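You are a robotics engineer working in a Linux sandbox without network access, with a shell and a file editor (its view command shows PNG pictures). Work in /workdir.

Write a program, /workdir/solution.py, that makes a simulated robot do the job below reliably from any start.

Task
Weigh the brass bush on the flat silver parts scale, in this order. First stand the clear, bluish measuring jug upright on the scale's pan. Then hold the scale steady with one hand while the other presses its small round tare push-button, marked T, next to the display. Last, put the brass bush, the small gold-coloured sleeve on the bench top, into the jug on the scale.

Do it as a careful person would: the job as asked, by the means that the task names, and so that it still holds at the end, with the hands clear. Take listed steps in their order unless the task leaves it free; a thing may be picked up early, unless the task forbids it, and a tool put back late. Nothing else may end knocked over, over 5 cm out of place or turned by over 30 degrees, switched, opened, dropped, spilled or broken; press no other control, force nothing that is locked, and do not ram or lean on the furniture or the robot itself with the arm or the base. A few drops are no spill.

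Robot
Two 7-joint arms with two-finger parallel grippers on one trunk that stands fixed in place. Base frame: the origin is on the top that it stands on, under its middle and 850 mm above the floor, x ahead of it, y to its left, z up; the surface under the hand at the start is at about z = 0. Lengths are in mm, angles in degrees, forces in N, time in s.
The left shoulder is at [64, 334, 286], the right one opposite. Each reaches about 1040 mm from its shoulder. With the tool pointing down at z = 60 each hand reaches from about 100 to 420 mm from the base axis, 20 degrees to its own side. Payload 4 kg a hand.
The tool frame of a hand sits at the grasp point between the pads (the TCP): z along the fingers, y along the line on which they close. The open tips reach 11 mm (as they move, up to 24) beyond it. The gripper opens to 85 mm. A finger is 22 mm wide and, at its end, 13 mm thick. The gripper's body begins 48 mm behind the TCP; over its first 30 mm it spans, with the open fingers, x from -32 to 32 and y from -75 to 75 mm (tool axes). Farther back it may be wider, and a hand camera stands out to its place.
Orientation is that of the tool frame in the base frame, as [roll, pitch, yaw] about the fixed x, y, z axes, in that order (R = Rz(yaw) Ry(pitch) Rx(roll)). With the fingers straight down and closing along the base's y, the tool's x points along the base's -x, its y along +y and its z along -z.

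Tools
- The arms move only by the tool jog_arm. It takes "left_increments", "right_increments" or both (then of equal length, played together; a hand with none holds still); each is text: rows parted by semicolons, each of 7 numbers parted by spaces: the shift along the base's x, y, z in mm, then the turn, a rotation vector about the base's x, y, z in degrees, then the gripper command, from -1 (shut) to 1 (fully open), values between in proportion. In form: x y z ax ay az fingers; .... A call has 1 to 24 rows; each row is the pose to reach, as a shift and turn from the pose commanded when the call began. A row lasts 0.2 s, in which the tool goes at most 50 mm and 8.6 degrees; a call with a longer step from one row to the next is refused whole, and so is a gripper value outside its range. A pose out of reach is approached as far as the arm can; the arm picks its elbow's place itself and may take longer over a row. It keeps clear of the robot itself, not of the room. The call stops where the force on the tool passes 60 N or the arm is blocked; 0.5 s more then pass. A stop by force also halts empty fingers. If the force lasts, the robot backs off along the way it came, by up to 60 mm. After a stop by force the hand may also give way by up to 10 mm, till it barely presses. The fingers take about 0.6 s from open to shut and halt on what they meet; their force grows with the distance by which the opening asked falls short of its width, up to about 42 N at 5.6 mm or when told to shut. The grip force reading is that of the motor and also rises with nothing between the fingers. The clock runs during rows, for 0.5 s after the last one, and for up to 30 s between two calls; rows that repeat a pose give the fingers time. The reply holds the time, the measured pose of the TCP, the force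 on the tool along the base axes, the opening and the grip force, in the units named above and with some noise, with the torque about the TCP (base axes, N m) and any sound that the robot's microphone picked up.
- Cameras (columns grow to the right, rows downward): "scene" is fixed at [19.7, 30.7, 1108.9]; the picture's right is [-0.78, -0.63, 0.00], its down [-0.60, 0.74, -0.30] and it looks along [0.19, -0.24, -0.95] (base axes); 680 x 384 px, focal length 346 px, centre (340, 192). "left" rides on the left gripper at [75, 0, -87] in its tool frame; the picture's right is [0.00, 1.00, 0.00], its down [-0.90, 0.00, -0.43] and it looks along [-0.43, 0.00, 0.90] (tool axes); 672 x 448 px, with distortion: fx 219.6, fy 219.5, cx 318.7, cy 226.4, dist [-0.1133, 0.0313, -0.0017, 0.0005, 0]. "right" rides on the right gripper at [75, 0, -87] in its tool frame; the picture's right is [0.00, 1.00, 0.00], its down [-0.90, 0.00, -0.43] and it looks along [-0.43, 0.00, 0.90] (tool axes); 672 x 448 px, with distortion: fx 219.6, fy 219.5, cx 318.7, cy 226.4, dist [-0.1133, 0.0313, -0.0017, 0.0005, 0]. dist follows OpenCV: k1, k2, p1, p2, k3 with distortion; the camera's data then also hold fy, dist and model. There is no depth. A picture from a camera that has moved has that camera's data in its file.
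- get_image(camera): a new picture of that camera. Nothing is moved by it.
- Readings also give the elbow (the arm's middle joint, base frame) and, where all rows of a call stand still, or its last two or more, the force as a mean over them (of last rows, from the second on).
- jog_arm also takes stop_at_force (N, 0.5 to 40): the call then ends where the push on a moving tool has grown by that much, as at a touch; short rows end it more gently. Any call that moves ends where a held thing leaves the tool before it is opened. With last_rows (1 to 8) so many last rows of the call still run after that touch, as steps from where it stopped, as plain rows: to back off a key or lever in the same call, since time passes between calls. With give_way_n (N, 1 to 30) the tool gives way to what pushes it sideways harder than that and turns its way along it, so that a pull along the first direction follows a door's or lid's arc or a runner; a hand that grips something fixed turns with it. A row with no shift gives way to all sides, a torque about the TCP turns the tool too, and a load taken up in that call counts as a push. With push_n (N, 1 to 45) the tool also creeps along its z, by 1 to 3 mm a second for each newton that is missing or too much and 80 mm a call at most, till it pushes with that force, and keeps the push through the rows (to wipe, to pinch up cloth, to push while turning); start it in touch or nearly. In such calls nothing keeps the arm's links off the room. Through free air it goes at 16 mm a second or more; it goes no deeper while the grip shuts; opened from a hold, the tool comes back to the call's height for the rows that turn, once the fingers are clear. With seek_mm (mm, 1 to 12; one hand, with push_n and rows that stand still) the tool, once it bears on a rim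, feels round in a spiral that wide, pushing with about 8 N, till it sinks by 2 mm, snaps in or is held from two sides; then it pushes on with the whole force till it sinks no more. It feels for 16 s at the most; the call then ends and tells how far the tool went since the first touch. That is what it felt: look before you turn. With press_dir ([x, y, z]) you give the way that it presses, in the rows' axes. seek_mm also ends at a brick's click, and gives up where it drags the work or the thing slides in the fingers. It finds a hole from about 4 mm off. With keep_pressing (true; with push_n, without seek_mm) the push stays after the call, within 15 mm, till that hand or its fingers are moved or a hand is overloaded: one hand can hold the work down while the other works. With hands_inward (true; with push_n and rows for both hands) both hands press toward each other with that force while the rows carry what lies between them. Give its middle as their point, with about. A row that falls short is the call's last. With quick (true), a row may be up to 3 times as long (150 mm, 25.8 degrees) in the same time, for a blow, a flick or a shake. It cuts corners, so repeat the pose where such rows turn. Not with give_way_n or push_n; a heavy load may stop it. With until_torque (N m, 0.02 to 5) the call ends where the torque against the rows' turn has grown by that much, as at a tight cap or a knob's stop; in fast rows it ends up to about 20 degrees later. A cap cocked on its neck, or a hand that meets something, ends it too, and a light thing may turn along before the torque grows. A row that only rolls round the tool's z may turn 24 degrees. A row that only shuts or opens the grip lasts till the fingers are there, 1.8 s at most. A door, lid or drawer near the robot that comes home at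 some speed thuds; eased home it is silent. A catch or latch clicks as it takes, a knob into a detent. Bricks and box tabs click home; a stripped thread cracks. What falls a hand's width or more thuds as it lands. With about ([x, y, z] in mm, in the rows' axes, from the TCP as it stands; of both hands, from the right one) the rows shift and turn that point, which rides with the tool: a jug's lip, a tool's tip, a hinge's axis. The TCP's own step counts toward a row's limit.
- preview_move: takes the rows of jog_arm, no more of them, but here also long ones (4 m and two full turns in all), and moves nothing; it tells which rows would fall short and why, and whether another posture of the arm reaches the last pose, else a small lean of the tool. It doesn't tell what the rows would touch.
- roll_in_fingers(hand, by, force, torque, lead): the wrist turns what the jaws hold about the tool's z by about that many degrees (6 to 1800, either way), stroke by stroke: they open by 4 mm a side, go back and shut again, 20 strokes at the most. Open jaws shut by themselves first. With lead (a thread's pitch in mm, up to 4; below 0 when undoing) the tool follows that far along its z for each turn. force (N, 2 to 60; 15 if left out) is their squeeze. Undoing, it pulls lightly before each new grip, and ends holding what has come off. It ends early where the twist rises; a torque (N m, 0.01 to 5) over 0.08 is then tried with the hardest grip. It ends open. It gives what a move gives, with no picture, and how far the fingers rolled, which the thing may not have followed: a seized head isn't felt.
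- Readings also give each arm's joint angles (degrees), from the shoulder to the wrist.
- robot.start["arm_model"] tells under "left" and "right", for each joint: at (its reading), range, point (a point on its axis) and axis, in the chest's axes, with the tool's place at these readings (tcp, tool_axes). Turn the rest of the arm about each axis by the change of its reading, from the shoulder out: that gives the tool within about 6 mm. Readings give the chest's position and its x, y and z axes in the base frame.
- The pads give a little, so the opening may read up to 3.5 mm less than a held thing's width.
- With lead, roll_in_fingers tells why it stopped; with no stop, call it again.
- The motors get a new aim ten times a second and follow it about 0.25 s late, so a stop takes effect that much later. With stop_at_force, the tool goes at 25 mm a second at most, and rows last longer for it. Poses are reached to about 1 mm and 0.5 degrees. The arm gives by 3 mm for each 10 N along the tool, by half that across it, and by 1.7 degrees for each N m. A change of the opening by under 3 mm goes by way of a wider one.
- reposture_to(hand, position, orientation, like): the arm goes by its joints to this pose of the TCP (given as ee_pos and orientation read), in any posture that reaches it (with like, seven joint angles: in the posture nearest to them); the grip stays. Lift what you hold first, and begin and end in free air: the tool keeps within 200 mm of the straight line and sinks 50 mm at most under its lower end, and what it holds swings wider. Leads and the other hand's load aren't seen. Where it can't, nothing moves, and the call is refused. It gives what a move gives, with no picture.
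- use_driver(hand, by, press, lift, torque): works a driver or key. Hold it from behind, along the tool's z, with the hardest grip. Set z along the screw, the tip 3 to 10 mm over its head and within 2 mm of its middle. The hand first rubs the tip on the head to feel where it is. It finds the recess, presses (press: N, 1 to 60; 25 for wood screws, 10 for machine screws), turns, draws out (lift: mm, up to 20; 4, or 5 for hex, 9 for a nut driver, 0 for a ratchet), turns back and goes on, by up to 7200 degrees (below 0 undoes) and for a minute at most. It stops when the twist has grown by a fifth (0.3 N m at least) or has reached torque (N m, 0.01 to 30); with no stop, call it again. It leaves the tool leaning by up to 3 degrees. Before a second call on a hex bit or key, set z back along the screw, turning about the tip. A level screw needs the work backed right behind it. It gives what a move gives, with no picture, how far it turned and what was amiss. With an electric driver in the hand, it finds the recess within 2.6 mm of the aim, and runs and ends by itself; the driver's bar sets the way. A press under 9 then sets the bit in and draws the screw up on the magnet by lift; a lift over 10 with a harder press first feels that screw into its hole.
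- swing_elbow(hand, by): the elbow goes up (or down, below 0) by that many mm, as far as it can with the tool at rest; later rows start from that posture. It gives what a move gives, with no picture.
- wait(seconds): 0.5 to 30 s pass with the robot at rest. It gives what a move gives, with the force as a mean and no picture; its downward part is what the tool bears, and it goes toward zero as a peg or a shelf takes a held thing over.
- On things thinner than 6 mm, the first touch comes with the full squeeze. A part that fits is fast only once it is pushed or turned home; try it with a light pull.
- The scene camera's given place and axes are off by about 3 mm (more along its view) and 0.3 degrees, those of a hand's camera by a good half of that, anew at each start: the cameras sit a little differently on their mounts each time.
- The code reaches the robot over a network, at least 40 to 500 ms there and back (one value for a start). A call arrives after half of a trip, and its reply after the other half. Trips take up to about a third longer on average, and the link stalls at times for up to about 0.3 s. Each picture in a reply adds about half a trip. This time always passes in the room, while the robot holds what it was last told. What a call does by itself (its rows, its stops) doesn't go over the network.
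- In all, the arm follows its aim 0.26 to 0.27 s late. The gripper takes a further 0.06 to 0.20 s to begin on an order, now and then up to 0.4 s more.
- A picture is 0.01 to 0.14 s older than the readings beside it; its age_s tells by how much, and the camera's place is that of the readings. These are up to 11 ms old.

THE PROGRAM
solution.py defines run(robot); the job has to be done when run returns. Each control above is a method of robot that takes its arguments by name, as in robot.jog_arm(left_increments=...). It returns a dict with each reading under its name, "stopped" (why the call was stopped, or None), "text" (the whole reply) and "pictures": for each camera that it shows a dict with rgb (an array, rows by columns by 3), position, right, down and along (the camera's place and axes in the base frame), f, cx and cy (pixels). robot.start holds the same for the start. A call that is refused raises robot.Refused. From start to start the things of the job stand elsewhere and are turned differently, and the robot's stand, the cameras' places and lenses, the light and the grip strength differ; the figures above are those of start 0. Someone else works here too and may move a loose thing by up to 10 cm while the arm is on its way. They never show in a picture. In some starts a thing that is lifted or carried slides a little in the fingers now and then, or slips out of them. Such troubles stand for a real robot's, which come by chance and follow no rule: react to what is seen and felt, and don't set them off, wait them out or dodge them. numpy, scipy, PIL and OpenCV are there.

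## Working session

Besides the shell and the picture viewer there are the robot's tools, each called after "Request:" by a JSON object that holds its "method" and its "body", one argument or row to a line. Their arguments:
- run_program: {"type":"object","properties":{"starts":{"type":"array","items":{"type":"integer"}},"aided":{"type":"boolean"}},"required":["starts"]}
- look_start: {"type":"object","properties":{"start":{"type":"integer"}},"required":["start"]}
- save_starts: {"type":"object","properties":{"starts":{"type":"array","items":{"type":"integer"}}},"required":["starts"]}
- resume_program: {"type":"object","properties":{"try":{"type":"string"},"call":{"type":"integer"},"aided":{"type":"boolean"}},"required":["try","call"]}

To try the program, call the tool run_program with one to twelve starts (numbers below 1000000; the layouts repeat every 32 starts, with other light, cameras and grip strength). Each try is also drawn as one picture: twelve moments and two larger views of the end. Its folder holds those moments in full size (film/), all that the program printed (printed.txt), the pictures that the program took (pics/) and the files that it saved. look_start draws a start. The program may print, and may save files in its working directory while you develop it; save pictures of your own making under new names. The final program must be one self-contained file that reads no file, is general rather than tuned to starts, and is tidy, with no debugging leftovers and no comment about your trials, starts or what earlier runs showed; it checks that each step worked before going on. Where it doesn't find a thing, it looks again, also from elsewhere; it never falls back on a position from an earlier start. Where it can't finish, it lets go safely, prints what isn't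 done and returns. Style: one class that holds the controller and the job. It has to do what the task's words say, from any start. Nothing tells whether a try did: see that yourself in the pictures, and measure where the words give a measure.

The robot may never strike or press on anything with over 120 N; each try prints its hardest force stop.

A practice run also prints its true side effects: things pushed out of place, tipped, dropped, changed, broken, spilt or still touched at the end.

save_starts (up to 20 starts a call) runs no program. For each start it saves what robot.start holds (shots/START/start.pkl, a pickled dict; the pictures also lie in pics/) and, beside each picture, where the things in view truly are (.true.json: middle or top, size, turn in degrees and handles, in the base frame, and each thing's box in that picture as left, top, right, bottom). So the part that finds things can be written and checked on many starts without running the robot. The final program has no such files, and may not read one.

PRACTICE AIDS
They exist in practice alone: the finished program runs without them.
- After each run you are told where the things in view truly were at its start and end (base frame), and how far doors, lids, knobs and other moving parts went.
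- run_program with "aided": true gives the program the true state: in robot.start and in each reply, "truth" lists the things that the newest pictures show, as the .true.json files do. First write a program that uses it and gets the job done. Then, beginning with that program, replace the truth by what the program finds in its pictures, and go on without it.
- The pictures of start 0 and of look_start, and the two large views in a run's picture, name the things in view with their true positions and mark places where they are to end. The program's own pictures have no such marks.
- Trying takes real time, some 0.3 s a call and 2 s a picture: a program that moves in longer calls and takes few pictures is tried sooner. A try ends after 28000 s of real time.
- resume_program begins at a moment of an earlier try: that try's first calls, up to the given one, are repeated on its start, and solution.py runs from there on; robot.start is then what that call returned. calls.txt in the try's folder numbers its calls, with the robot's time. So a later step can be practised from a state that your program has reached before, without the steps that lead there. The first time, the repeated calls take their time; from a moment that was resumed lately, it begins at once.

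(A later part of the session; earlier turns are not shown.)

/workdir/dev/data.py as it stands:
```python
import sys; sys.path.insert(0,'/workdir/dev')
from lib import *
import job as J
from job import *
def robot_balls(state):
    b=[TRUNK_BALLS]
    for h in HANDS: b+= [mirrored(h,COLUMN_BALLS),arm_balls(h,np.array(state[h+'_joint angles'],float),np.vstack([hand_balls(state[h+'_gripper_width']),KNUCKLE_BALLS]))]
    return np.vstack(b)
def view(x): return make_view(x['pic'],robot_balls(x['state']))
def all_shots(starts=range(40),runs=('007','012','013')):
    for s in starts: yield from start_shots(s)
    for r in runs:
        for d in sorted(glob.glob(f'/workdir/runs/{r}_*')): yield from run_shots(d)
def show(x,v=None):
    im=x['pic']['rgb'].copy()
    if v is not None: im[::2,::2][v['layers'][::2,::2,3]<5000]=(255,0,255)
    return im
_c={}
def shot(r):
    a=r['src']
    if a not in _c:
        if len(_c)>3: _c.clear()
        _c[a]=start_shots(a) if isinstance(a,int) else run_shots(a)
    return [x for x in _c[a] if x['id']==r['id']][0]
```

Request:
{"method": "run_program", "body": {
  "starts": [5122,5125,5129,5130,5136,5137,5143,5144,5145,5148,5150,5151],
  "aided": false
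}}

```text
start 5122: the program ran to its end; ended at 184 s after 93 calls; force stops 0; side effects: none; picture: runs/065_start5122/film.png
truly, at the start (base frame, mm): measuring jug middle [203.0, -180.0, 73.0], turned 150.0 degrees; parts scale pan top [263.0, -551.0, 18.0], turned 133.0 degrees; parts scale middle [276.0, -539.0, 9.0], turned 133.0 degrees; parts scale tare button middle [301.0, -440.0, 19.0], slid to -0.0 (shut 0.0, open 2.0); brass bush middle [45.0, -637.0, 16.0], turned -132.0 degrees; jug top [216.0, -187.0, 4.0], turned 150.0 degrees
truly, at the end (base frame, mm): measuring jug middle [245.0, -545.0, 91.0], turned 162.0 degrees; parts scale pan top [263.0, -551.0, 18.0], turned 133.0 degrees; parts scale middle [276.0, -539.0, 9.0], turned 133.0 degrees; parts scale tare button middle [301.0, -440.0, 19.0], slid to -0.0 (shut 0.0, open 2.0); brass bush middle [264.0, -547.0, 38.0], turned -13.0 degrees; jug top [259.0, -550.0, 22.0], turned 162.0 degrees
truly, parts that move: parts scale tare button slides from 0 (shut) to 2 (open) mm: -0 at the start, -0 to 1.4 on the way, -0 at the end; left bench drawer slides from 0 (shut) to 380 (open) mm: 0 at the start, 0 to 0 on the way, 0 at the end
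Done.

start 5125: the program ran to its end; ended at 176 s after 91 calls; force stops 0; side effects: none; picture: runs/065_start5125/film.png
truly, at the start (base frame, mm): measuring jug middle [177.0, -61.0, 73.0], turned 26.0 degrees; parts scale pan top [267.0, 135.0, 18.0], turned -90.0 degrees; parts scale middle [249.0, 135.0, 9.0], turned -90.0 degrees; parts scale tare button middle [163.0, 80.0, 19.0], slid to -0.0 (shut 0.0, open 2.0); brass bush middle [404.0, 177.0, 16.0], turned -88.0 degrees; jug top [164.0, -67.0, 4.0], turned 26.0 degrees; spray degreaser trigger middle [657.0, 114.0, 225.0], turned to -0.0 degrees (shut 0.0, open 20.0); red plug gauge middle [540.0, 440.0, 64.0], turned -90.0 degrees; inspection card middle [430.0, 300.0, 1.0], turned -90.0 degrees; orange blank middle [330.0, 560.0, 69.0], turned 30.0 degrees; fifty millimetre gauge block middle [540.0, 355.0, 5.0], turned -95.0 degrees; thirty millimetre gauge block middle [540.0, 307.0, 5.0], turned -91.0 degrees; green plug gauge middle [520.0, 540.0, 64.0], turned -90.0 degrees; twenty millimetre gauge block middle [540.0, 259.0, 5.0], turned -87.0 degrees; steel parts dish middle [460.0, -120.0, 21.0], turned -90.0 degrees; ten millimetre gauge block middle [540.0, 211.0, 5.0], turned -83.0 degrees
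truly, at the end (base frame, mm): measuring jug middle [275.0, 136.0, 91.0], turned -3.0 degrees; parts scale pan top [267.0, 135.0, 18.0], turned -90.0 degrees; parts scale middle [249.0, 135.0, 9.0], turned -90.0 degrees; parts scale tare button middle [163.0, 80.0, 19.0], slid to -0.0 (shut 0.0, open 2.0); brass bush middle [258.0, 140.0, 38.0], turned -28.0 degrees; jug top [260.0, 136.0, 22.0], turned -3.0 degrees; orange blank middle [330.0, 560.0, 69.0], turned 30.0 degrees; microfibre cloth middle [342.0, -542.0, 3.0]; green plug gauge middle [520.0, 540.0, 64.0], turned -90.0 degrees; red plug gauge middle [540.0, 440.0, 64.0], turned -90.0 degrees; sponge middle [535.0, -480.0, 16.0]; inspection card middle [430.0, 300.0, 1.0], turned -90.0 degrees; aluminium slug middle [550.0, -600.0, 30.0], turned -90.0 degrees; water bottle middle [670.0, -470.0, 107.0], turned -90.0 degrees
truly, parts that move: parts scale tare button slides from 0 (shut) to 2 (open) mm: -0 at the start, -0 to 1.8 on the way, -0 at the end; spray degreaser trigger turns from 0 (shut) to 20 (open) degrees: -0 at the start, -0 to -0 on the way, -0 at the end; right bench drawer slides from 0 (shut) to 380 (open) mm: 0 at the start, 0 to 0 on the way, 0 at the end; left bench drawer slides from 0 (shut) to 380 (open) mm: 0 at the start, 0 to 0 on the way, 0 at the end
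Done.

start 5129: the program ran to its end; ended at 176 s after 94 calls; force stops 0; side effects: none; picture: runs/065_start5129/film.png
truly, at the start (base frame, mm): measuring jug middle [234.0, -311.0, 73.0], turned 8.0 degrees; parts scale pan top [221.0, -91.0, 18.0], turned -107.0 degrees; parts scale middle [204.0, -86.0, 9.0], turned -107.0 degrees; parts scale tare button middle [106.0, -113.0, 19.0], slid to -0.0 (shut 0.0, open 2.0); brass bush middle [134.0, 267.0, 16.0], turned -122.0 degrees; jug top [220.0, -313.0, 4.0], turned 8.0 degrees; spray degreaser trigger middle [657.0, -136.0, 225.0], turned to -0.0 degrees (shut 0.0, open 20.0); steel parts dish middle [460.0, -370.0, 21.0], turned -90.0 degrees
truly, at the end (base frame, mm): measuring jug middle [236.0, -90.0, 91.0], turned 17.0 degrees; parts scale pan top [221.0, -91.0, 18.0], turned -107.0 degrees; parts scale middle [204.0, -86.0, 9.0], turned -107.0 degrees; parts scale tare button middle [106.0, -113.0, 19.0], slid to -0.0 (shut 0.0, open 2.0); brass bush middle [220.0, -102.0, 38.0], turned -155.0 degrees; jug top [222.0, -94.0, 22.0], turned 17.0 degrees; orange blank middle [330.0, 570.0, 69.0], turned 70.0 degrees; orange blank middle [330.0, 310.0, 69.0], turned 30.0 degrees; orange blank middle [522.0, 582.0, 73.0], turned -10.0 degrees; steel parts dish middle [460.0, -370.0, 21.0], turned -90.0 degrees; washer middle [510.0, -500.0, 1.0], turned -90.0 degrees; green plug gauge middle [520.0, 290.0, 64.0], turned -90.0 degrees; washer middle [521.0, -534.0, 1.0], turned -90.0 degrees; washer middle [510.0, -568.0, 1.0], turned -90.0 degrees; orange blank middle [655.0, 455.0, 73.0], turned -50.0 degrees
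truly, parts that move: parts scale tare button slides from 0 (shut) to 2 (open) mm: -0 at the start, -0 to 1.6 on the way, -0 at the end; spray degreaser trigger turns from 0 (shut) to 20 (open) degrees: -0 at the start, -0 to -0 on the way, -0 at the end; left bench drawer slides from 0 (shut) to 380 (open) mm: 0 at the start, 0 to 0 on the way, 0 at the end
Done.

start 5130: the program ran to its end; ended at 201 s after 95 calls; force stops 0; side effects: none; picture: runs/065_start5130/film.png
truly, at the start (base frame, mm): measuring jug middle [244.0, -67.0, 73.0], turned -134.0 degrees; parts scale pan top [267.0, 135.0, 18.0], turned -90.0 degrees; parts scale middle [249.0, 135.0, 9.0], turned -90.0 degrees; parts scale tare button middle [163.0, 80.0, 19.0], slid to -0.0 (shut 0.0, open 2.0); brass bush middle [102.0, 239.0, 16.0], turned -175.0 degrees; jug top [254.0, -56.0, 4.0], turned -134.0 degrees; orange blank middle [330.0, 560.0, 69.0], turned 30.0 degrees; red plug gauge middle [540.0, 440.0, 64.0], turned -90.0 degrees; spray degreaser trigger middle [657.0, 114.0, 225.0], turned to -0.0 degrees (shut 0.0, open 20.0); inspection card middle [430.0, 300.0, 1.0], turned -90.0 degrees; fifty millimetre gauge block middle [540.0, 355.0, 5.0], turned -95.0 degrees; green plug gauge middle [520.0, 540.0, 64.0], turned -90.0 degrees; thirty millimetre gauge block middle [540.0, 307.0, 5.0], turned -91.0 degrees; twenty millimetre gauge block middle [540.0, 259.0, 5.0], turned -87.0 degrees; ten millimetre gauge block middle [540.0, 211.0, 5.0], turned -83.0 degrees; grey blank middle [670.0, 520.0, 69.0], turned -90.0 degrees
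truly, at the end (base frame, mm): measuring jug middle [285.0, 127.0, 91.0], turned -33.0 degrees; parts scale pan top [267.0, 135.0, 18.0], turned -90.0 degrees; parts scale middle [249.0, 135.0, 9.0], turned -90.0 degrees; parts scale tare button middle [163.0, 80.0, 19.0], slid to -0.0 (shut 0.0, open 2.0); brass bush middle [274.0, 144.0, 38.0], turned -41.0 degrees; jug top [272.0, 135.0, 22.0], turned -33.0 degrees; orange blank middle [330.0, 560.0, 69.0], turned 30.0 degrees; lid middle [670.0, -470.0, 210.0], turned -90.0 degrees; microfibre cloth middle [342.0, -542.0, 3.0]; green plug gauge middle [520.0, 540.0, 64.0], turned -90.0 degrees; red plug gauge middle [540.0, 440.0, 64.0], turned -90.0 degrees; sponge middle [535.0, -480.0, 16.0]; inspection card middle [430.0, 300.0, 1.0], turned -90.0 degrees; aluminium slug middle [550.0, -600.0, 30.0], turned -90.0 degrees; water bottle middle [670.0, -470.0, 107.0], turned -90.0 degrees
truly, parts that move: parts scale tare button slides from 0 (shut) to 2 (open) mm: -0 at the start, -0 to 1.5 on the way, -0 at the end; spray degreaser trigger turns from 0 (shut) to 20 (open) degrees: -0 at the start, -0 to -0 on the way, -0 at the end
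Done.

start 5136: the program ran to its end; ended at 256 s after 117 calls; force stops 0; side effects: none; picture: runs/065_start5136/film.png
truly, at the start (base frame, mm): measuring jug middle [120.0, -588.0, 73.0], turned 72.0 degrees; parts scale pan top [209.0, -46.0, 18.0], turned -44.0 degrees; parts scale middle [197.0, -59.0, 9.0], turned -44.0 degrees; parts scale tare button middle [177.0, -159.0, 19.0], slid to -0.0 (shut 0.0, open 2.0); brass bush middle [164.0, 294.0, 16.0], turned 20.0 degrees; jug top [116.0, -602.0, 4.0], turned 72.0 degrees; spray degreaser trigger middle [657.0, -136.0, 225.0], turned to -0.0 degrees (shut 0.0, open 20.0); rubber stamp middle [530.0, -150.0, 39.0], turned -90.0 degrees; spray degreaser middle [670.0, -170.0, 135.0], turned -70.0 degrees; ten millimetre gauge block middle [540.0, -39.0, 5.0], turned -83.0 degrees; twenty millimetre gauge block middle [540.0, 9.0, 5.0], turned -87.0 degrees; inspection card middle [430.0, 50.0, 1.0], turned -90.0 degrees; thirty millimetre gauge block middle [540.0, 57.0, 5.0], turned -91.0 degrees; steel parts dish middle [460.0, -370.0, 21.0], turned -90.0 degrees; fifty millimetre gauge block middle [540.0, 105.0, 5.0], turned -95.0 degrees; red plug gauge middle [540.0, 190.0, 64.0], turned -90.0 degrees
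truly, at the end (base frame, mm): measuring jug middle [214.0, -32.0, 91.0], turned 80.0 degrees; parts scale pan top [209.0, -46.0, 18.0], turned -44.0 degrees; parts scale middle [197.0, -59.0, 9.0], turned -44.0 degrees; parts scale tare button middle [177.0, -159.0, 19.0], slid to -0.0 (shut 0.0, open 2.0); brass bush middle [237.0, -55.0, 38.0], turned -22.0 degrees; jug top [212.0, -46.0, 22.0], turned 80.0 degrees; orange blank middle [330.0, 570.0, 69.0], turned 70.0 degrees; orange blank middle [330.0, 310.0, 69.0], turned 30.0 degrees; orange blank middle [522.0, 582.0, 73.0], turned -10.0 degrees; steel parts dish middle [460.0, -370.0, 21.0], turned -90.0 degrees; washer middle [510.0, -500.0, 1.0], turned -90.0 degrees; green plug gauge middle [520.0, 290.0, 64.0], turned -90.0 degrees; washer middle [521.0, -534.0, 1.0], turned -90.0 degrees; washer middle [510.0, -568.0, 1.0], turned -90.0 degrees; orange blank middle [655.0, 455.0, 73.0], turned -50.0 degrees
truly, parts that move: parts scale tare button slides from 0 (shut) to 2 (open) mm: -0 at the start, -0 to 1.7 on the way, -0 at the end; spray degreaser trigger turns from 0 (shut) to 20 (open) degrees: -0 at the start, -0 to -0 on the way, -0 at the end; left bench drawer slides from 0 (shut) to 380 (open) mm: 0 at the start, 0 to 0 on the way, 0 at the end
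Setback: the bush is not where it was seen before.
Done.

start 5137: the program ran to its end; ended at 200 s after 97 calls; force stops 0; side effects: none; picture: runs/065_start5137/film.png
truly, at the start (base frame, mm): measuring jug middle [224.0, 258.0, 73.0], turned -154.0 degrees; parts scale pan top [218.0, -128.0, 18.0], turned 133.0 degrees; parts scale middle [231.0, -116.0, 9.0], turned 133.0 degrees; parts scale tare button middle [257.0, -17.0, 19.0], slid to -0.0 (shut 0.0, open 2.0); brass bush middle [0.0, -230.0, 16.0], turned -101.0 degrees; jug top [237.0, 264.0, 4.0], turned -154.0 degrees
truly, at the end (base frame, mm): measuring jug middle [205.0, -140.0, 91.0], turned -136.0 degrees; parts scale pan top [218.0, -128.0, 18.0], turned 133.0 degrees; parts scale middle [231.0, -116.0, 9.0], turned 133.0 degrees; parts scale tare button middle [257.0, -17.0, 19.0], slid to -0.0 (shut 0.0, open 2.0); brass bush middle [216.0, -126.0, 38.0], turned -56.0 degrees; jug top [215.0, -129.0, 22.0], turned -136.0 degrees
truly, parts that move: parts scale tare button slides from 0 (shut) to 2 (open) mm: -0 at the start, -0 to 1.6 on the way, -0 at the end; right bench drawer slides from 0 (shut) to 380 (open) mm: 0 at the start, 0 to 0 on the way, 0 at the end; spray degreaser trigger turns from 0 (shut) to 20 (open) degrees: -0 at the start, -0 to -0 on the way, -0 at the end; left bench drawer slides from 0 (shut) to 380 (open) mm: 0 at the start, 0 to 0 on the way, 0 at the end
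Done.

start 5143: the program ran to its end; ended at 212 s after 115 calls; force stops 0; side effects: none; picture: runs/065_start5143/film.png
truly, at the start (base frame, mm): measuring jug middle [53.0, -205.0, 73.0], turned 0.0 degrees; parts scale pan top [254.0, -6.0, 18.0], turned -79.0 degrees; parts scale middle [236.0, -9.0, 9.0], turned -79.0 degrees; parts scale tare button middle [162.0, -79.0, 19.0], slid to -0.0 (shut 0.0, open 2.0); brass bush middle [166.0, 306.0, 16.0], turned 36.0 degrees; jug top [38.0, -205.0, 4.0], turned 0.0 degrees; spray degreaser trigger middle [607.0, 14.0, 225.0], turned to -0.0 degrees (shut 0.0, open 20.0); steel parts dish middle [410.0, -220.0, 21.0], turned -90.0 degrees; washer middle [460.0, -350.0, 1.0], turned -90.0 degrees; spray degreaser middle [620.0, -20.0, 135.0], turned -70.0 degrees; washer middle [471.0, -384.0, 1.0], turned -90.0 degrees; nut middle [565.0, -192.0, 18.0], turned -121.0 degrees; washer middle [572.0, -223.0, 15.0], turned 128.0 degrees; washer middle [460.0, -418.0, 1.0], turned -90.0 degrees; wing nut middle [584.0, -168.0, 24.0], turned -157.0 degrees; bolt middle [598.0, -198.0, 23.0], turned 90.0 degrees
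truly, at the end (base frame, mm): measuring jug middle [270.0, -8.0, 91.0], turned 6.0 degrees; parts scale pan top [254.0, -6.0, 18.0], turned -79.0 degrees; parts scale middle [236.0, -9.0, 9.0], turned -79.0 degrees; parts scale tare button middle [162.0, -79.0, 19.0], slid to -0.0 (shut 0.0, open 2.0); brass bush middle [251.0, -8.0, 38.0], turned -76.0 degrees; jug top [255.0, -9.0, 22.0], turned 6.0 degrees; orange blank middle [280.0, 460.0, 69.0], turned 30.0 degrees; lid middle [620.0, -570.0, 210.0], turned -90.0 degrees; green plug gauge middle [470.0, 440.0, 64.0], turned -90.0 degrees; red plug gauge middle [490.0, 340.0, 64.0], turned -90.0 degrees; washer middle [460.0, -418.0, 1.0], turned -90.0 degrees; orange blank middle [280.0, 720.0, 69.0], turned 70.0 degrees; washer middle [471.0, -384.0, 1.0], turned -90.0 degrees; sponge middle [485.0, -580.0, 16.0]; washer middle [460.0, -350.0, 1.0], turned -90.0 degrees; water bottle middle [620.0, -570.0, 107.0], turned -90.0 degrees
truly, parts that move: parts scale tare button slides from 0 (shut) to 2 (open) mm: -0 at the start, -0 to 1.6 on the way, -0 at the end; spray degreaser trigger turns from 0 (shut) to 20 (open) degrees: -0 at the start, -0 to -0 on the way, -0 at the end
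Setback: the jug is not where it was seen before.
Setback: the bush slipped out of the right hand.
Done.

start 5144: the program ran to its end; ended at 452 s after 208 calls; force stops 0; side effects: none; picture: runs/065_start5144/film.png
truly, at the start (base frame, mm): measuring jug middle [274.0, -362.0, 73.0], turned -166.0 degrees; parts scale pan top [210.0, 109.0, 18.0], turned -114.0 degrees; parts scale middle [194.0, 116.0, 9.0], turned -114.0 degrees; parts scale tare button middle [93.0, 101.0, 19.0], slid to -0.0 (shut 0.0, open 2.0); brass bush middle [331.0, 375.0, 16.0], turned 129.0 degrees; jug top [288.0, -358.0, 4.0], turned -166.0 degrees; spray degreaser trigger middle [657.0, 64.0, 225.0], turned to -0.0 degrees (shut 0.0, open 20.0); steel parts dish middle [460.0, -170.0, 21.0], turned -90.0 degrees; inspection card middle [430.0, 250.0, 1.0], turned -90.0 degrees; rubber stamp middle [530.0, 50.0, 39.0], turned -90.0 degrees; washer middle [510.0, -300.0, 1.0], turned -90.0 degrees; ten millimetre gauge block middle [540.0, 161.0, 5.0], turned -83.0 degrees; twenty millimetre gauge block middle [540.0, 209.0, 5.0], turned -87.0 degrees; washer middle [521.0, -334.0, 1.0], turned -90.0 degrees; nut middle [615.0, -142.0, 18.0], turned -121.0 degrees; washer middle [622.0, -173.0, 15.0], turned 128.0 degrees
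truly, at the end (base frame, mm): measuring jug middle [223.0, 104.0, 91.0], turned -24.0 degrees; parts scale pan top [210.0, 109.0, 18.0], turned -114.0 degrees; parts scale middle [194.0, 116.0, 9.0], turned -114.0 degrees; brass bush middle [201.0, 97.0, 38.0], turned 132.0 degrees; jug top [209.0, 110.0, 22.0], turned -24.0 degrees; orange blank middle [330.0, 510.0, 69.0], turned 30.0 degrees; lid middle [670.0, -520.0, 210.0], turned -90.0 degrees; green plug gauge middle [520.0, 490.0, 64.0], turned -90.0 degrees; red plug gauge middle [540.0, 390.0, 64.0], turned -90.0 degrees; microfibre cloth middle [342.0, -592.0, 3.0]; sponge middle [535.0, -530.0, 16.0]; washer middle [510.0, -368.0, 1.0], turned -90.0 degrees
truly, parts that move: parts scale tare button slides from 0 (shut) to 2 (open) mm: -0 at the start, -0 to 1.6 on the way, -0 at the end; spray degreaser trigger turns from 0 (shut) to 20 (open) degrees: -0 at the start, -0 to -0 on the way, -0 at the end
Setback: the jug is not where it was seen before.
Setback: the bush is not where it was seen before.
Setback: the bush is not in sight.
Setback: the bush is not in sight.
Setback: the bush is not in sight.
Setback: the bush is not in sight.
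Setback: the bush is not in sight.
Done.

start 5145: the program ran to its end; ended at 306 s after 153 calls; force stops 0; side effects: none; picture: runs/065_start5145/film.png
truly, at the start (base frame, mm): measuring jug middle [224.0, -38.0, 73.0], turned 42.0 degrees; parts scale pan top [161.0, -570.0, 18.0], turned 89.0 degrees; parts scale middle [179.0, -570.0, 9.0], turned 89.0 degrees; parts scale tare button middle [266.0, -516.0, 19.0], slid to -0.0 (shut 0.0, open 2.0); brass bush middle [259.0, -428.0, 16.0], turned -57.0 degrees; jug top [213.0, -48.0, 4.0], turned 42.0 degrees
truly, at the end (base frame, mm): measuring jug middle [155.0, -581.0, 91.0], turned -117.0 degrees; parts scale pan top [161.0, -570.0, 18.0], turned 89.0 degrees; parts scale middle [179.0, -570.0, 9.0], turned 89.0 degrees; parts scale tare button middle [266.0, -516.0, 19.0], slid to -0.0 (shut 0.0, open 2.0); brass bush middle [171.0, -569.0, 38.0], turned -54.0 degrees; jug top [162.0, -568.0, 22.0], turned -117.0 degrees
truly, parts that move: parts scale tare button slides from 0 (shut) to 2 (open) mm: -0 at the start, -0 to 1.5 on the way, -0 at the end; right bench drawer slides from 0 (shut) to 380 (open) mm: 0 at the start, 0 to 0 on the way, 0 at the end
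Setback: the jug has slid down in the fingers.
Setback: the jug has slid down in the fingers.
Setback: the jug has slid down in the fingers.
Done.

start 5148: the program ran to its end; ended at 168 s after 88 calls; force stops 0; side effects: none; picture: runs/065_start5148/film.png
truly, at the start (base frame, mm): measuring jug middle [243.0, 66.0, 73.0], turned -4.0 degrees; parts scale pan top [415.0, 257.0, 18.0], turned -179.0 degrees; parts scale middle [414.0, 275.0, 9.0], turned -179.0 degrees; parts scale tare button middle [357.0, 359.0, 19.0], slid to -0.0 (shut 0.0, open 2.0); brass bush middle [445.0, 122.0, 16.0], turned 77.0 degrees; jug top [228.0, 67.0, 4.0], turned -4.0 degrees; spray degreaser trigger middle [414.0, -308.0, 225.0], turned to -0.0 degrees (shut 0.0, open 20.0); rubber stamp middle [400.0, -180.0, 39.0], turned 180.0 degrees; inspection card middle [600.0, -80.0, 1.0], turned 180.0 degrees; ten millimetre gauge block middle [511.0, -190.0, 5.0], turned -173.0 degrees; twenty millimetre gauge block middle [559.0, -190.0, 5.0], turned -177.0 degrees; spray degreaser middle [380.0, -320.0, 135.0], turned -160.0 degrees
truly, at the end (base frame, mm): measuring jug middle [406.0, 248.0, 91.0], turned -115.0 degrees; parts scale pan top [415.0, 257.0, 18.0], turned -179.0 degrees; parts scale middle [414.0, 275.0, 9.0], turned -179.0 degrees; parts scale tare button middle [357.0, 359.0, 19.0], slid to -0.0 (shut 0.0, open 2.0); brass bush middle [415.0, 266.0, 38.0], turned 107.0 degrees; jug top [413.0, 261.0, 22.0], turned -115.0 degrees; spray degreaser trigger middle [414.0, -308.0, 225.0], turned to -0.0 degrees (shut 0.0, open 20.0); spray degreaser middle [380.0, -320.0, 135.0], turned -160.0 degrees; nut middle [232.0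, -316.0, 18.0], turned -174.0 degrees; washer middle [208.0, -335.0, 15.0], turned -165.0 degrees; nut middle [192.0, -322.0, 23.0], turned 141.0 degrees; wing nut middle [232.0, -284.0, 24.0], turned 113.0 degrees; nut middle [177.0, -328.0, 18.0], turned -83.0 degrees; bolt middle [202.0, -298.0, 23.0], turned 0.0 degrees; steel parts dish middle [200.0, -300.0, 21.0], turned 180.0 degrees; nut middle [208.0, -265.0, 18.0], turned 149.0 degrees
truly, parts that move: parts scale tare button slides from 0 (shut) to 2 (open) mm: -0 at the start, -0 to 1.6 on the way, -0 at the end; spray degreaser trigger turns from 0 (shut) to 20 (open) degrees: -0 at the start, -0 to -0 on the way, -0 at the end; left bench drawer slides from 0 (shut) to 380 (open) mm: 0 at the start, 0 to 0 on the way, 0 at the end
Done.

start 5150: the program ran to its end; ended at 221 s after 107 calls; force stops 0; side effects: none; picture: runs/065_start5150/film.png
truly, at the start (base frame, mm): measuring jug middle [130.0, -545.0, 73.0], turned 116.0 degrees; parts scale pan top [222.0, -141.0, 18.0], turned -76.0 degrees; parts scale middle [205.0, -145.0, 9.0], turned -76.0 degrees; parts scale tare button middle [135.0, -219.0, 19.0], slid to -0.0 (shut 0.0, open 2.0); brass bush middle [102.0, 180.0, 16.0], turned 8.0 degrees; jug top [136.0, -558.0, 4.0], turned 116.0 degrees; spray degreaser trigger middle [657.0, -136.0, 225.0], turned to -0.0 degrees (shut 0.0, open 20.0)
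truly, at the end (base frame, mm): measuring jug middle [242.0, -146.0, 91.0], turned -20.0 degrees; parts scale pan top [222.0, -141.0, 18.0], turned -76.0 degrees; parts scale middle [205.0, -145.0, 9.0], turned -76.0 degrees; parts scale tare button middle [135.0, -219.0, 19.0], slid to -0.0 (shut 0.0, open 2.0); brass bush middle [221.0, -149.0, 38.0], turned 114.0 degrees; jug top [228.0, -141.0, 22.0], turned -20.0 degrees; orange blank middle [330.0, 570.0, 69.0], turned 70.0 degrees; orange blank middle [330.0, 310.0, 69.0], turned 30.0 degrees; orange blank middle [522.0, 582.0, 73.0], turned -10.0 degrees; steel parts dish middle [460.0, -370.0, 21.0], turned -90.0 degrees; washer middle [510.0, -500.0, 1.0], turned -90.0 degrees; green plug gauge middle [520.0, 290.0, 64.0], turned -90.0 degrees; washer middle [521.0, -534.0, 1.0], turned -90.0 degrees; washer middle [510.0, -568.0, 1.0], turned -90.0 degrees; orange blank middle [655.0, 455.0, 73.0], turned -50.0 degrees
truly, parts that move: parts scale tare button slides from 0 (shut) to 2 (open) mm: -0 at the start, -0 to 1.6 on the way, -0 at the end; spray degreaser trigger turns from 0 (shut) to 20 (open) degrees: -0 at the start, -0 to -0 on the way, -0 at the end; right bench drawer slides from 0 (shut) to 380 (open) mm: 0 at the start, 0 to 0 on the way, 0 at the end
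Done.

start 5151: the program ran to its end; ended at 485 s after 237 calls; force stops 0; side effects: none; picture: runs/065_start5151/film.png
truly, at the start (base frame, mm): measuring jug middle [244.0, 201.0, 73.0], turned -44.0 degrees; parts scale pan top [199.0, -117.0, 18.0], turned 78.0 degrees; parts scale middle [217.0, -121.0, 9.0], turned 78.0 degrees; parts scale tare button middle [312.0, -85.0, 19.0], slid to -0.0 (shut 0.0, open 2.0); brass bush middle [-107.0, -470.0, 16.0], turned 71.0 degrees; jug top [234.0, 211.0, 4.0], turned -44.0 degrees
truly, at the end (base frame, mm): measuring jug middle [184.0, -124.0, 91.0], turned -156.0 degrees; parts scale pan top [199.0, -117.0, 18.0], turned 78.0 degrees; parts scale middle [217.0, -121.0, 9.0], turned 78.0 degrees; parts scale tare button middle [312.0, -85.0, 19.0], slid to -0.0 (shut 0.0, open 2.0); brass bush middle [198.0, -111.0, 38.0], turned -55.0 degrees; jug top [197.0, -118.0, 22.0], turned -156.0 degrees
truly, parts that move: parts scale tare button slides from 0 (shut) to 2 (open) mm: -0 at the start, -0 to 1.6 on the way, -0 at the end; right bench drawer slides from 0 (shut) to 380 (open) mm: 0 at the start, 0 to 0 on the way, 0 at the end; spray degreaser trigger turns from 0 (shut) to 20 (open) degrees: -0 at the start, -0 to -0 on the way, -0 at the end; left bench drawer slides from 0 (shut) to 380 (open) mm: 0 at the start, 0 to 0 on the way, 0 at the end
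Setback: the jug is not where it was seen before.
Setback: the bush slipped out of the right hand.
Setback: the bush sits badly between the fingers.
Setback: the bush sits badly between the fingers.
Setback: the bush slipped out of the right hand.
Setback: the bush sits badly between the fingers.
Setback: the bush sits badly between the fingers.
Setback: the bush sits badly between the fingers.
Setback: the bush slipped out of the left hand.
Done.
```

```bash
cd /workdir; md5sum solution.py dev/final_e.py; wc solution.py; ls runs | tail -20; cd dev; export OMP_NUM_THREADS=1 OPENBLAS_NUM_THREADS=1; python3 disp2.py 065 5122:276,-539,133 5125:249,135,-90 5129:204,-86,-107 5130:249,135,-90 5136:197,-59,-44 5137:231,-116,133 5143:236,-9,-79 5144:194,116,-114 5145:179,-570,89 5148:414,275,-179 5150:205,-145,-76 5151:217,-121,78
```

```text
881e2ed0022adb9d8e3212ee118aaad0  solution.py
881e2ed0022adb9d8e3212ee118aaad0  dev/final_e.py
 1554  8879 76391 solution.py
064_start4120
064_start4121
064_start4122
064_start4123
064_start4124
064_start4125
064_start4126
064_start4127
065_start5122
065_start5125
065_start5129
065_start5130
065_start5136
065_start5137
065_start5143
065_start5144
065_start5145
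065_start5148
065_start5150
065_start5151
```

```bash
cd /workdir; cat runs/065_start5144/printed.txt; ls runs/065_start5144 runs/065_start5144/pics | head -120; cat runs/065_start5151/printed.txt
```

```text
Setback: the jug is not where it was seen before.
Setback: the bush is not where it was seen before.
Setback: the bush is not in sight.
Setback: the bush is not in sight.
Setback: the bush is not in sight.
Setback: the bush is not in sight.
Setback: the bush is not in sight.
Done.
runs/065_start5144:
calls.txt
film
film.png
pics
printed.txt
solution.py

runs/065_start5144/pics:
000_left.json
000_left.png
000_right.json
000_right.png
000_scene.json
000_scene.png
001_scene.json
001_scene.png
002_left.json
002_left.png
003_right.json
003_right.png
012_left.json
012_left.png
014_scene.json
014_scene.png
015_left.json
015_left.png
016_right.json
016_right.png
020_left.json
020_left.png
022_left.json
022_left.png
025_left.json
025_left.png
042_left.json
042_left.png
046_left.json
046_left.png
050_scene.json
050_scene.png
051_left.json
051_left.png
052_right.json
052_right.png
063_left.json
063_left.png
070_right.json
070_right.png
072_left.json
072_left.png
077_right.json
077_right.png
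087_left.json
087_left.png
088_scene.json
088_scene.png
089_left.json
089_left.png
090_right.json
090_right.png
102_right.json
102_right.png
103_scene.json
103_scene.png
104_left.json
104_left.png
106_right.json
106_right.png
107_scene.json
107_scene.png
108_left.json
108_left.png
109_right.json
109_right.png
112_right.json
112_right.png
114_scene.json
114_scene.png
115_left.json
115_left.png
116_scene.json
116_scene.png
117_left.json
117_left.png
118_right.json
118_right.png
124_left.json
124_left.png
125_scene.json
125_scene.png
130_right.json
130_right.png
131_scene.json
131_scene.png
132_left.json
132_left.png
134_right.json
134_right.png
135_scene.json
135_scene.png
136_left.json
136_left.png
137_scene.json
137_scene.png
138_left.json
138_left.png
139_right.json
139_right.png
145_left.json
145_left.png
146_scene.json
146_scene.png
150_right.json
150_right.png
151_scene.json
151_scene.png
152_left.json
152_left.png
154_right.json
Setback: the jug is not where it was seen before.
Setback: the bush slipped out of the right hand.
Setback: the bush sits badly between the fingers.
Setback: the bush sits badly between the fingers.
Setback: the bush slipped out of the right hand.
Setback: the bush sits badly between the fingers.
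Setback: the bush sits badly between the fingers.
Setback: the bush sits badly between the fingers.
Setback: the bush slipped out of the left hand.
Done.
```

View /workdir/dev/a.png

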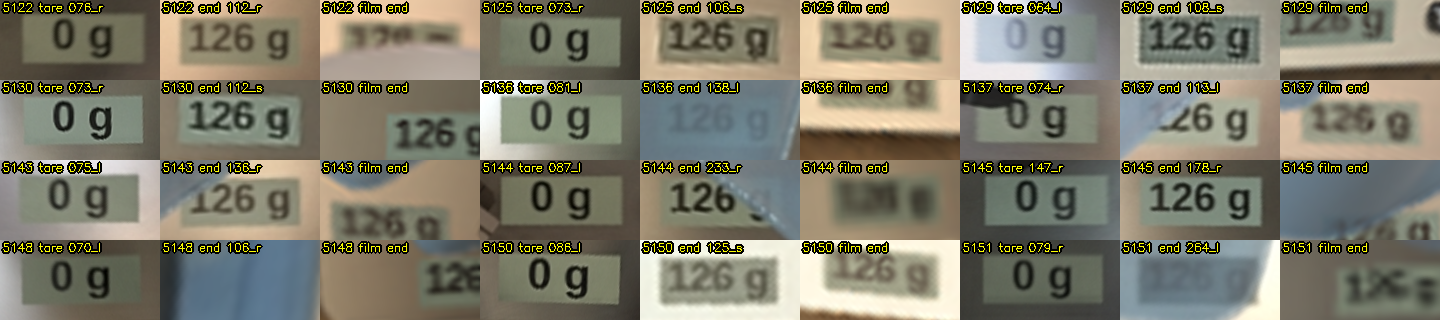

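View /workdir/runs/065_start5144/film.png

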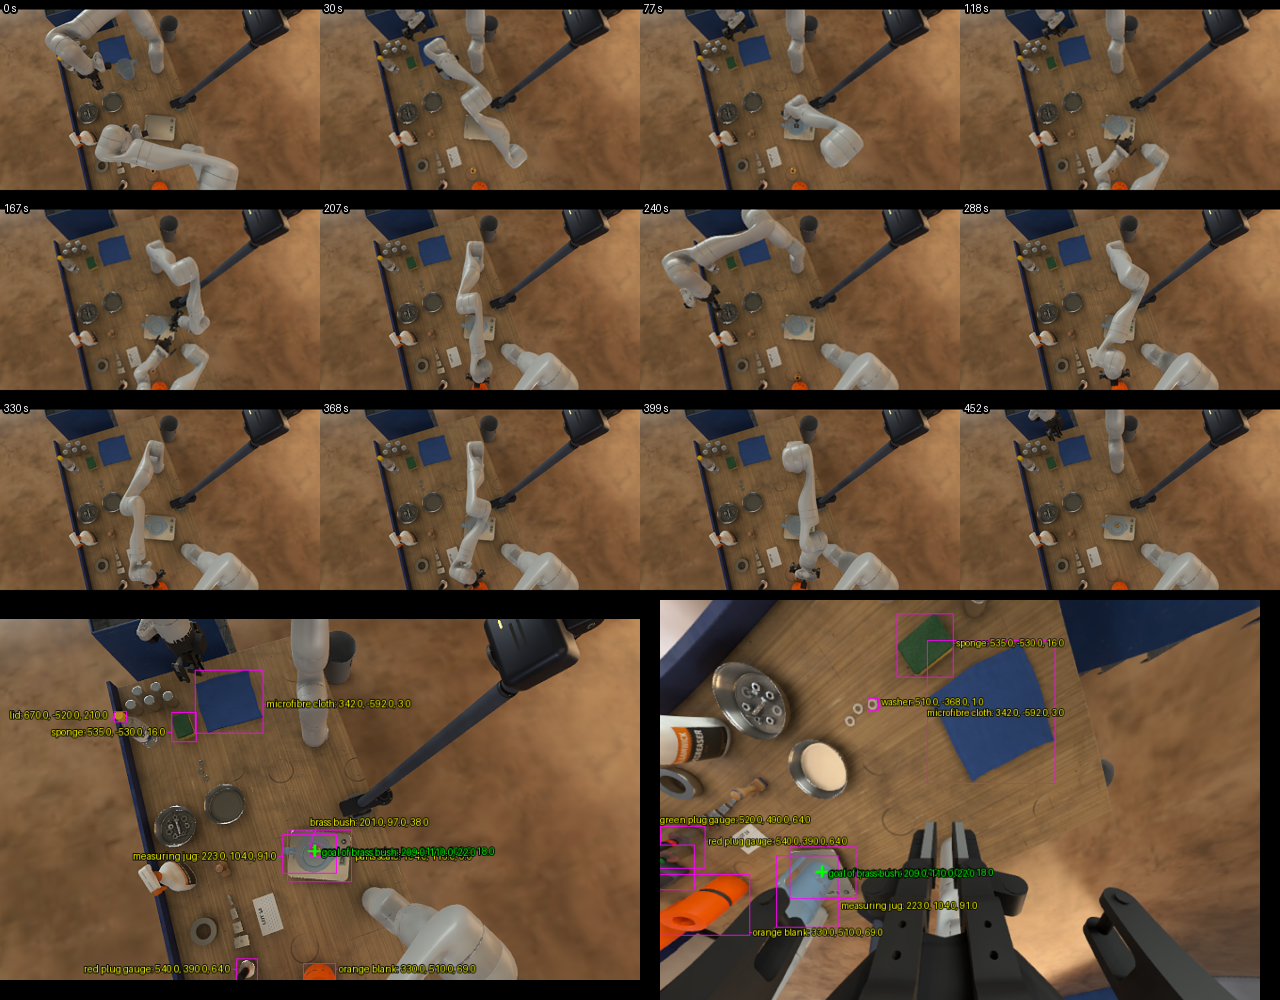

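```bash
cd /workdir; ls runs/065_start5144/pics | grep png | tr '\n' ' '; echo; sed -n 85,240p runs/065_start5144/calls.txt | cut -c1-170
```

```text
000_left.png 000_right.png 000_scene.png 001_scene.png 002_left.png 003_right.png 012_left.png 014_scene.png 015_left.png 016_right.png 020_left.png 022_left.png 025_left.png 042_left.png 046_left.png 050_scene.png 051_left.png 052_right.png 063_left.png 070_right.png 072_left.png 077_right.png 087_left.png 088_scene.png 089_left.png 090_right.png 102_right.png 103_scene.png 104_left.png 106_right.png 107_scene.png 108_left.png 109_right.png 112_right.png 114_scene.png 115_left.png 116_scene.png 117_left.png 118_right.png 124_left.png 125_scene.png 130_right.png 131_scene.png 132_left.png 134_right.png 135_scene.png 136_left.png 137_scene.png 138_left.png 139_right.png 145_left.png 146_scene.png 150_right.png 151_scene.png 152_left.png 154_right.png 155_scene.png 156_left.png 157_scene.png 158_left.png 159_right.png 165_left.png 166_scene.png 170_right.png 171_scene.png 172_left.png 174_right.png 175_scene.png 176_left.png 177_scene.png 178_left.png 179_right.png 184_left.png 185_scene.png 189_right.png 190_scene.png 191_left.png 193_right.png 194_scene.png 195_left.png 196_scene.png 197_left.png 198_right.png 203_left.png 204_scene.png 208_right.png 209_scene.png 210_left.png 212_right.png 214_right.png 216_right.png 225_right.png 231_scene.png 232_left.png 233_right.png 
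85 195.9 s get_image
86 196.6 s get_image
87 197.3 s get_image
88 203.9 s reposture_to
89 206.0 s reposture_to
90 206.4 s get_image
91 207.3 s get_image
92 208.1 s get_image
93 209.2 s get_image
94 209.9 s get_image
95 210.6 s get_image
96 217.3 s reposture_to
97 220.5 s reposture_to
98 223.7 s reposture_to
99 225.4 s reposture_to
100 225.8 s get_image
101 226.5 s get_image
102 230.8 s reposture_to
103 239.4 s reposture_to
104 248.0 s reposture_to
105 248.4 s get_image
106 249.4 s get_image
107 250.1 s get_image
108 253.8 s reposture_to
109 254.2 s get_image
110 255.2 s get_image
111 255.9 s get_image
112 257.3 s get_image
113 258.0 s get_image
114 258.7 s get_image
115 265.8 s reposture_to
116 269.1 s reposture_to
117 272.3 s reposture_to
118 274.1 s reposture_to
119 274.4 s get_image
120 275.1 s get_image
121 279.3 s reposture_to
122 282.7 s reposture_to
123 286.1 s reposture_to
124 286.5 s get_image
125 287.5 s get_image
126 288.2 s get_image
127 291.5 s reposture_to
128 291.9 s get_image
129 292.9 s get_image
130 293.6 s get_image
131 294.9 s get_image
132 295.6 s get_image
133 296.3 s get_image
134 303.3 s reposture_to
135 306.7 s reposture_to
136 310.1 s reposture_to
137 311.9 s reposture_to
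138 312.3 s get_image
139 312.9 s get_image
140 317.2 s reposture_to
141 319.9 s reposture_to
142 323.2 s reposture_to
143 323.6 s get_image
144 324.7 s get_image
145 325.4 s get_image
146 328.8 s reposture_to
147 329.2 s get_image
148 330.1 s get_image
149 330.9 s get_image
150 332.1 s get_image
151 332.9 s get_image
152 333.5 s get_image
153 340.6 s reposture_to
154 344.1 s reposture_to
155 347.0 s reposture_to
156 348.7 s reposture_to
157 349.1 s get_image
158 349.8 s get_image
159 354.2 s reposture_to
160 357.5 s reposture_to
161 360.7 s reposture_to
162 361.1 s get_image
163 362.1 s get_image
164 362.9 s get_image
165 366.3 s reposture_to
166 366.7 s get_image
167 367.7 s get_image
168 368.4 s get_image
169 369.7 s get_image
170 370.4 s get_image
171 371.1 s get_image
172 378.0 s reposture_to
173 381.2 s reposture_to
174 384.2 s reposture_to
175 385.9 s reposture_to
176 386.3 s get_image
177 387.0 s get_image
178 390.9 s reposture_to
179 394.4 s reposture_to
180 398.0 s reposture_to
181 398.4 s get_image
182 399.4 s get_image
183 400.1 s get_image
184 403.6 s reposture_to
185 404.0 s get_image
186 406.5 s jog_arm
187 406.9 s get_image
188 410.0 s jog_arm
189 410.4 s get_image
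190 412.6 s jog_arm
191 413.7 s jog_arm
192 415.3 s jog_arm
193 418.7 s reposture_to
194 421.1 s reposture_to
195 422.5 s reposture_to
196 424.1 s reposture_to
197 424.5 s get_image
198 426.5 s jog_arm
199 431.7 s jog_arm
200 433.0 s jog_arm
201 434.4 s jog_arm
202 436.9 s jog_arm
203 437.3 s get_image
204 438.1 s get_image
205 438.8 s get_image
206 445.5 s reposture_to
207 448.8 s reposture_to
208 452.0 s reposture_to
```

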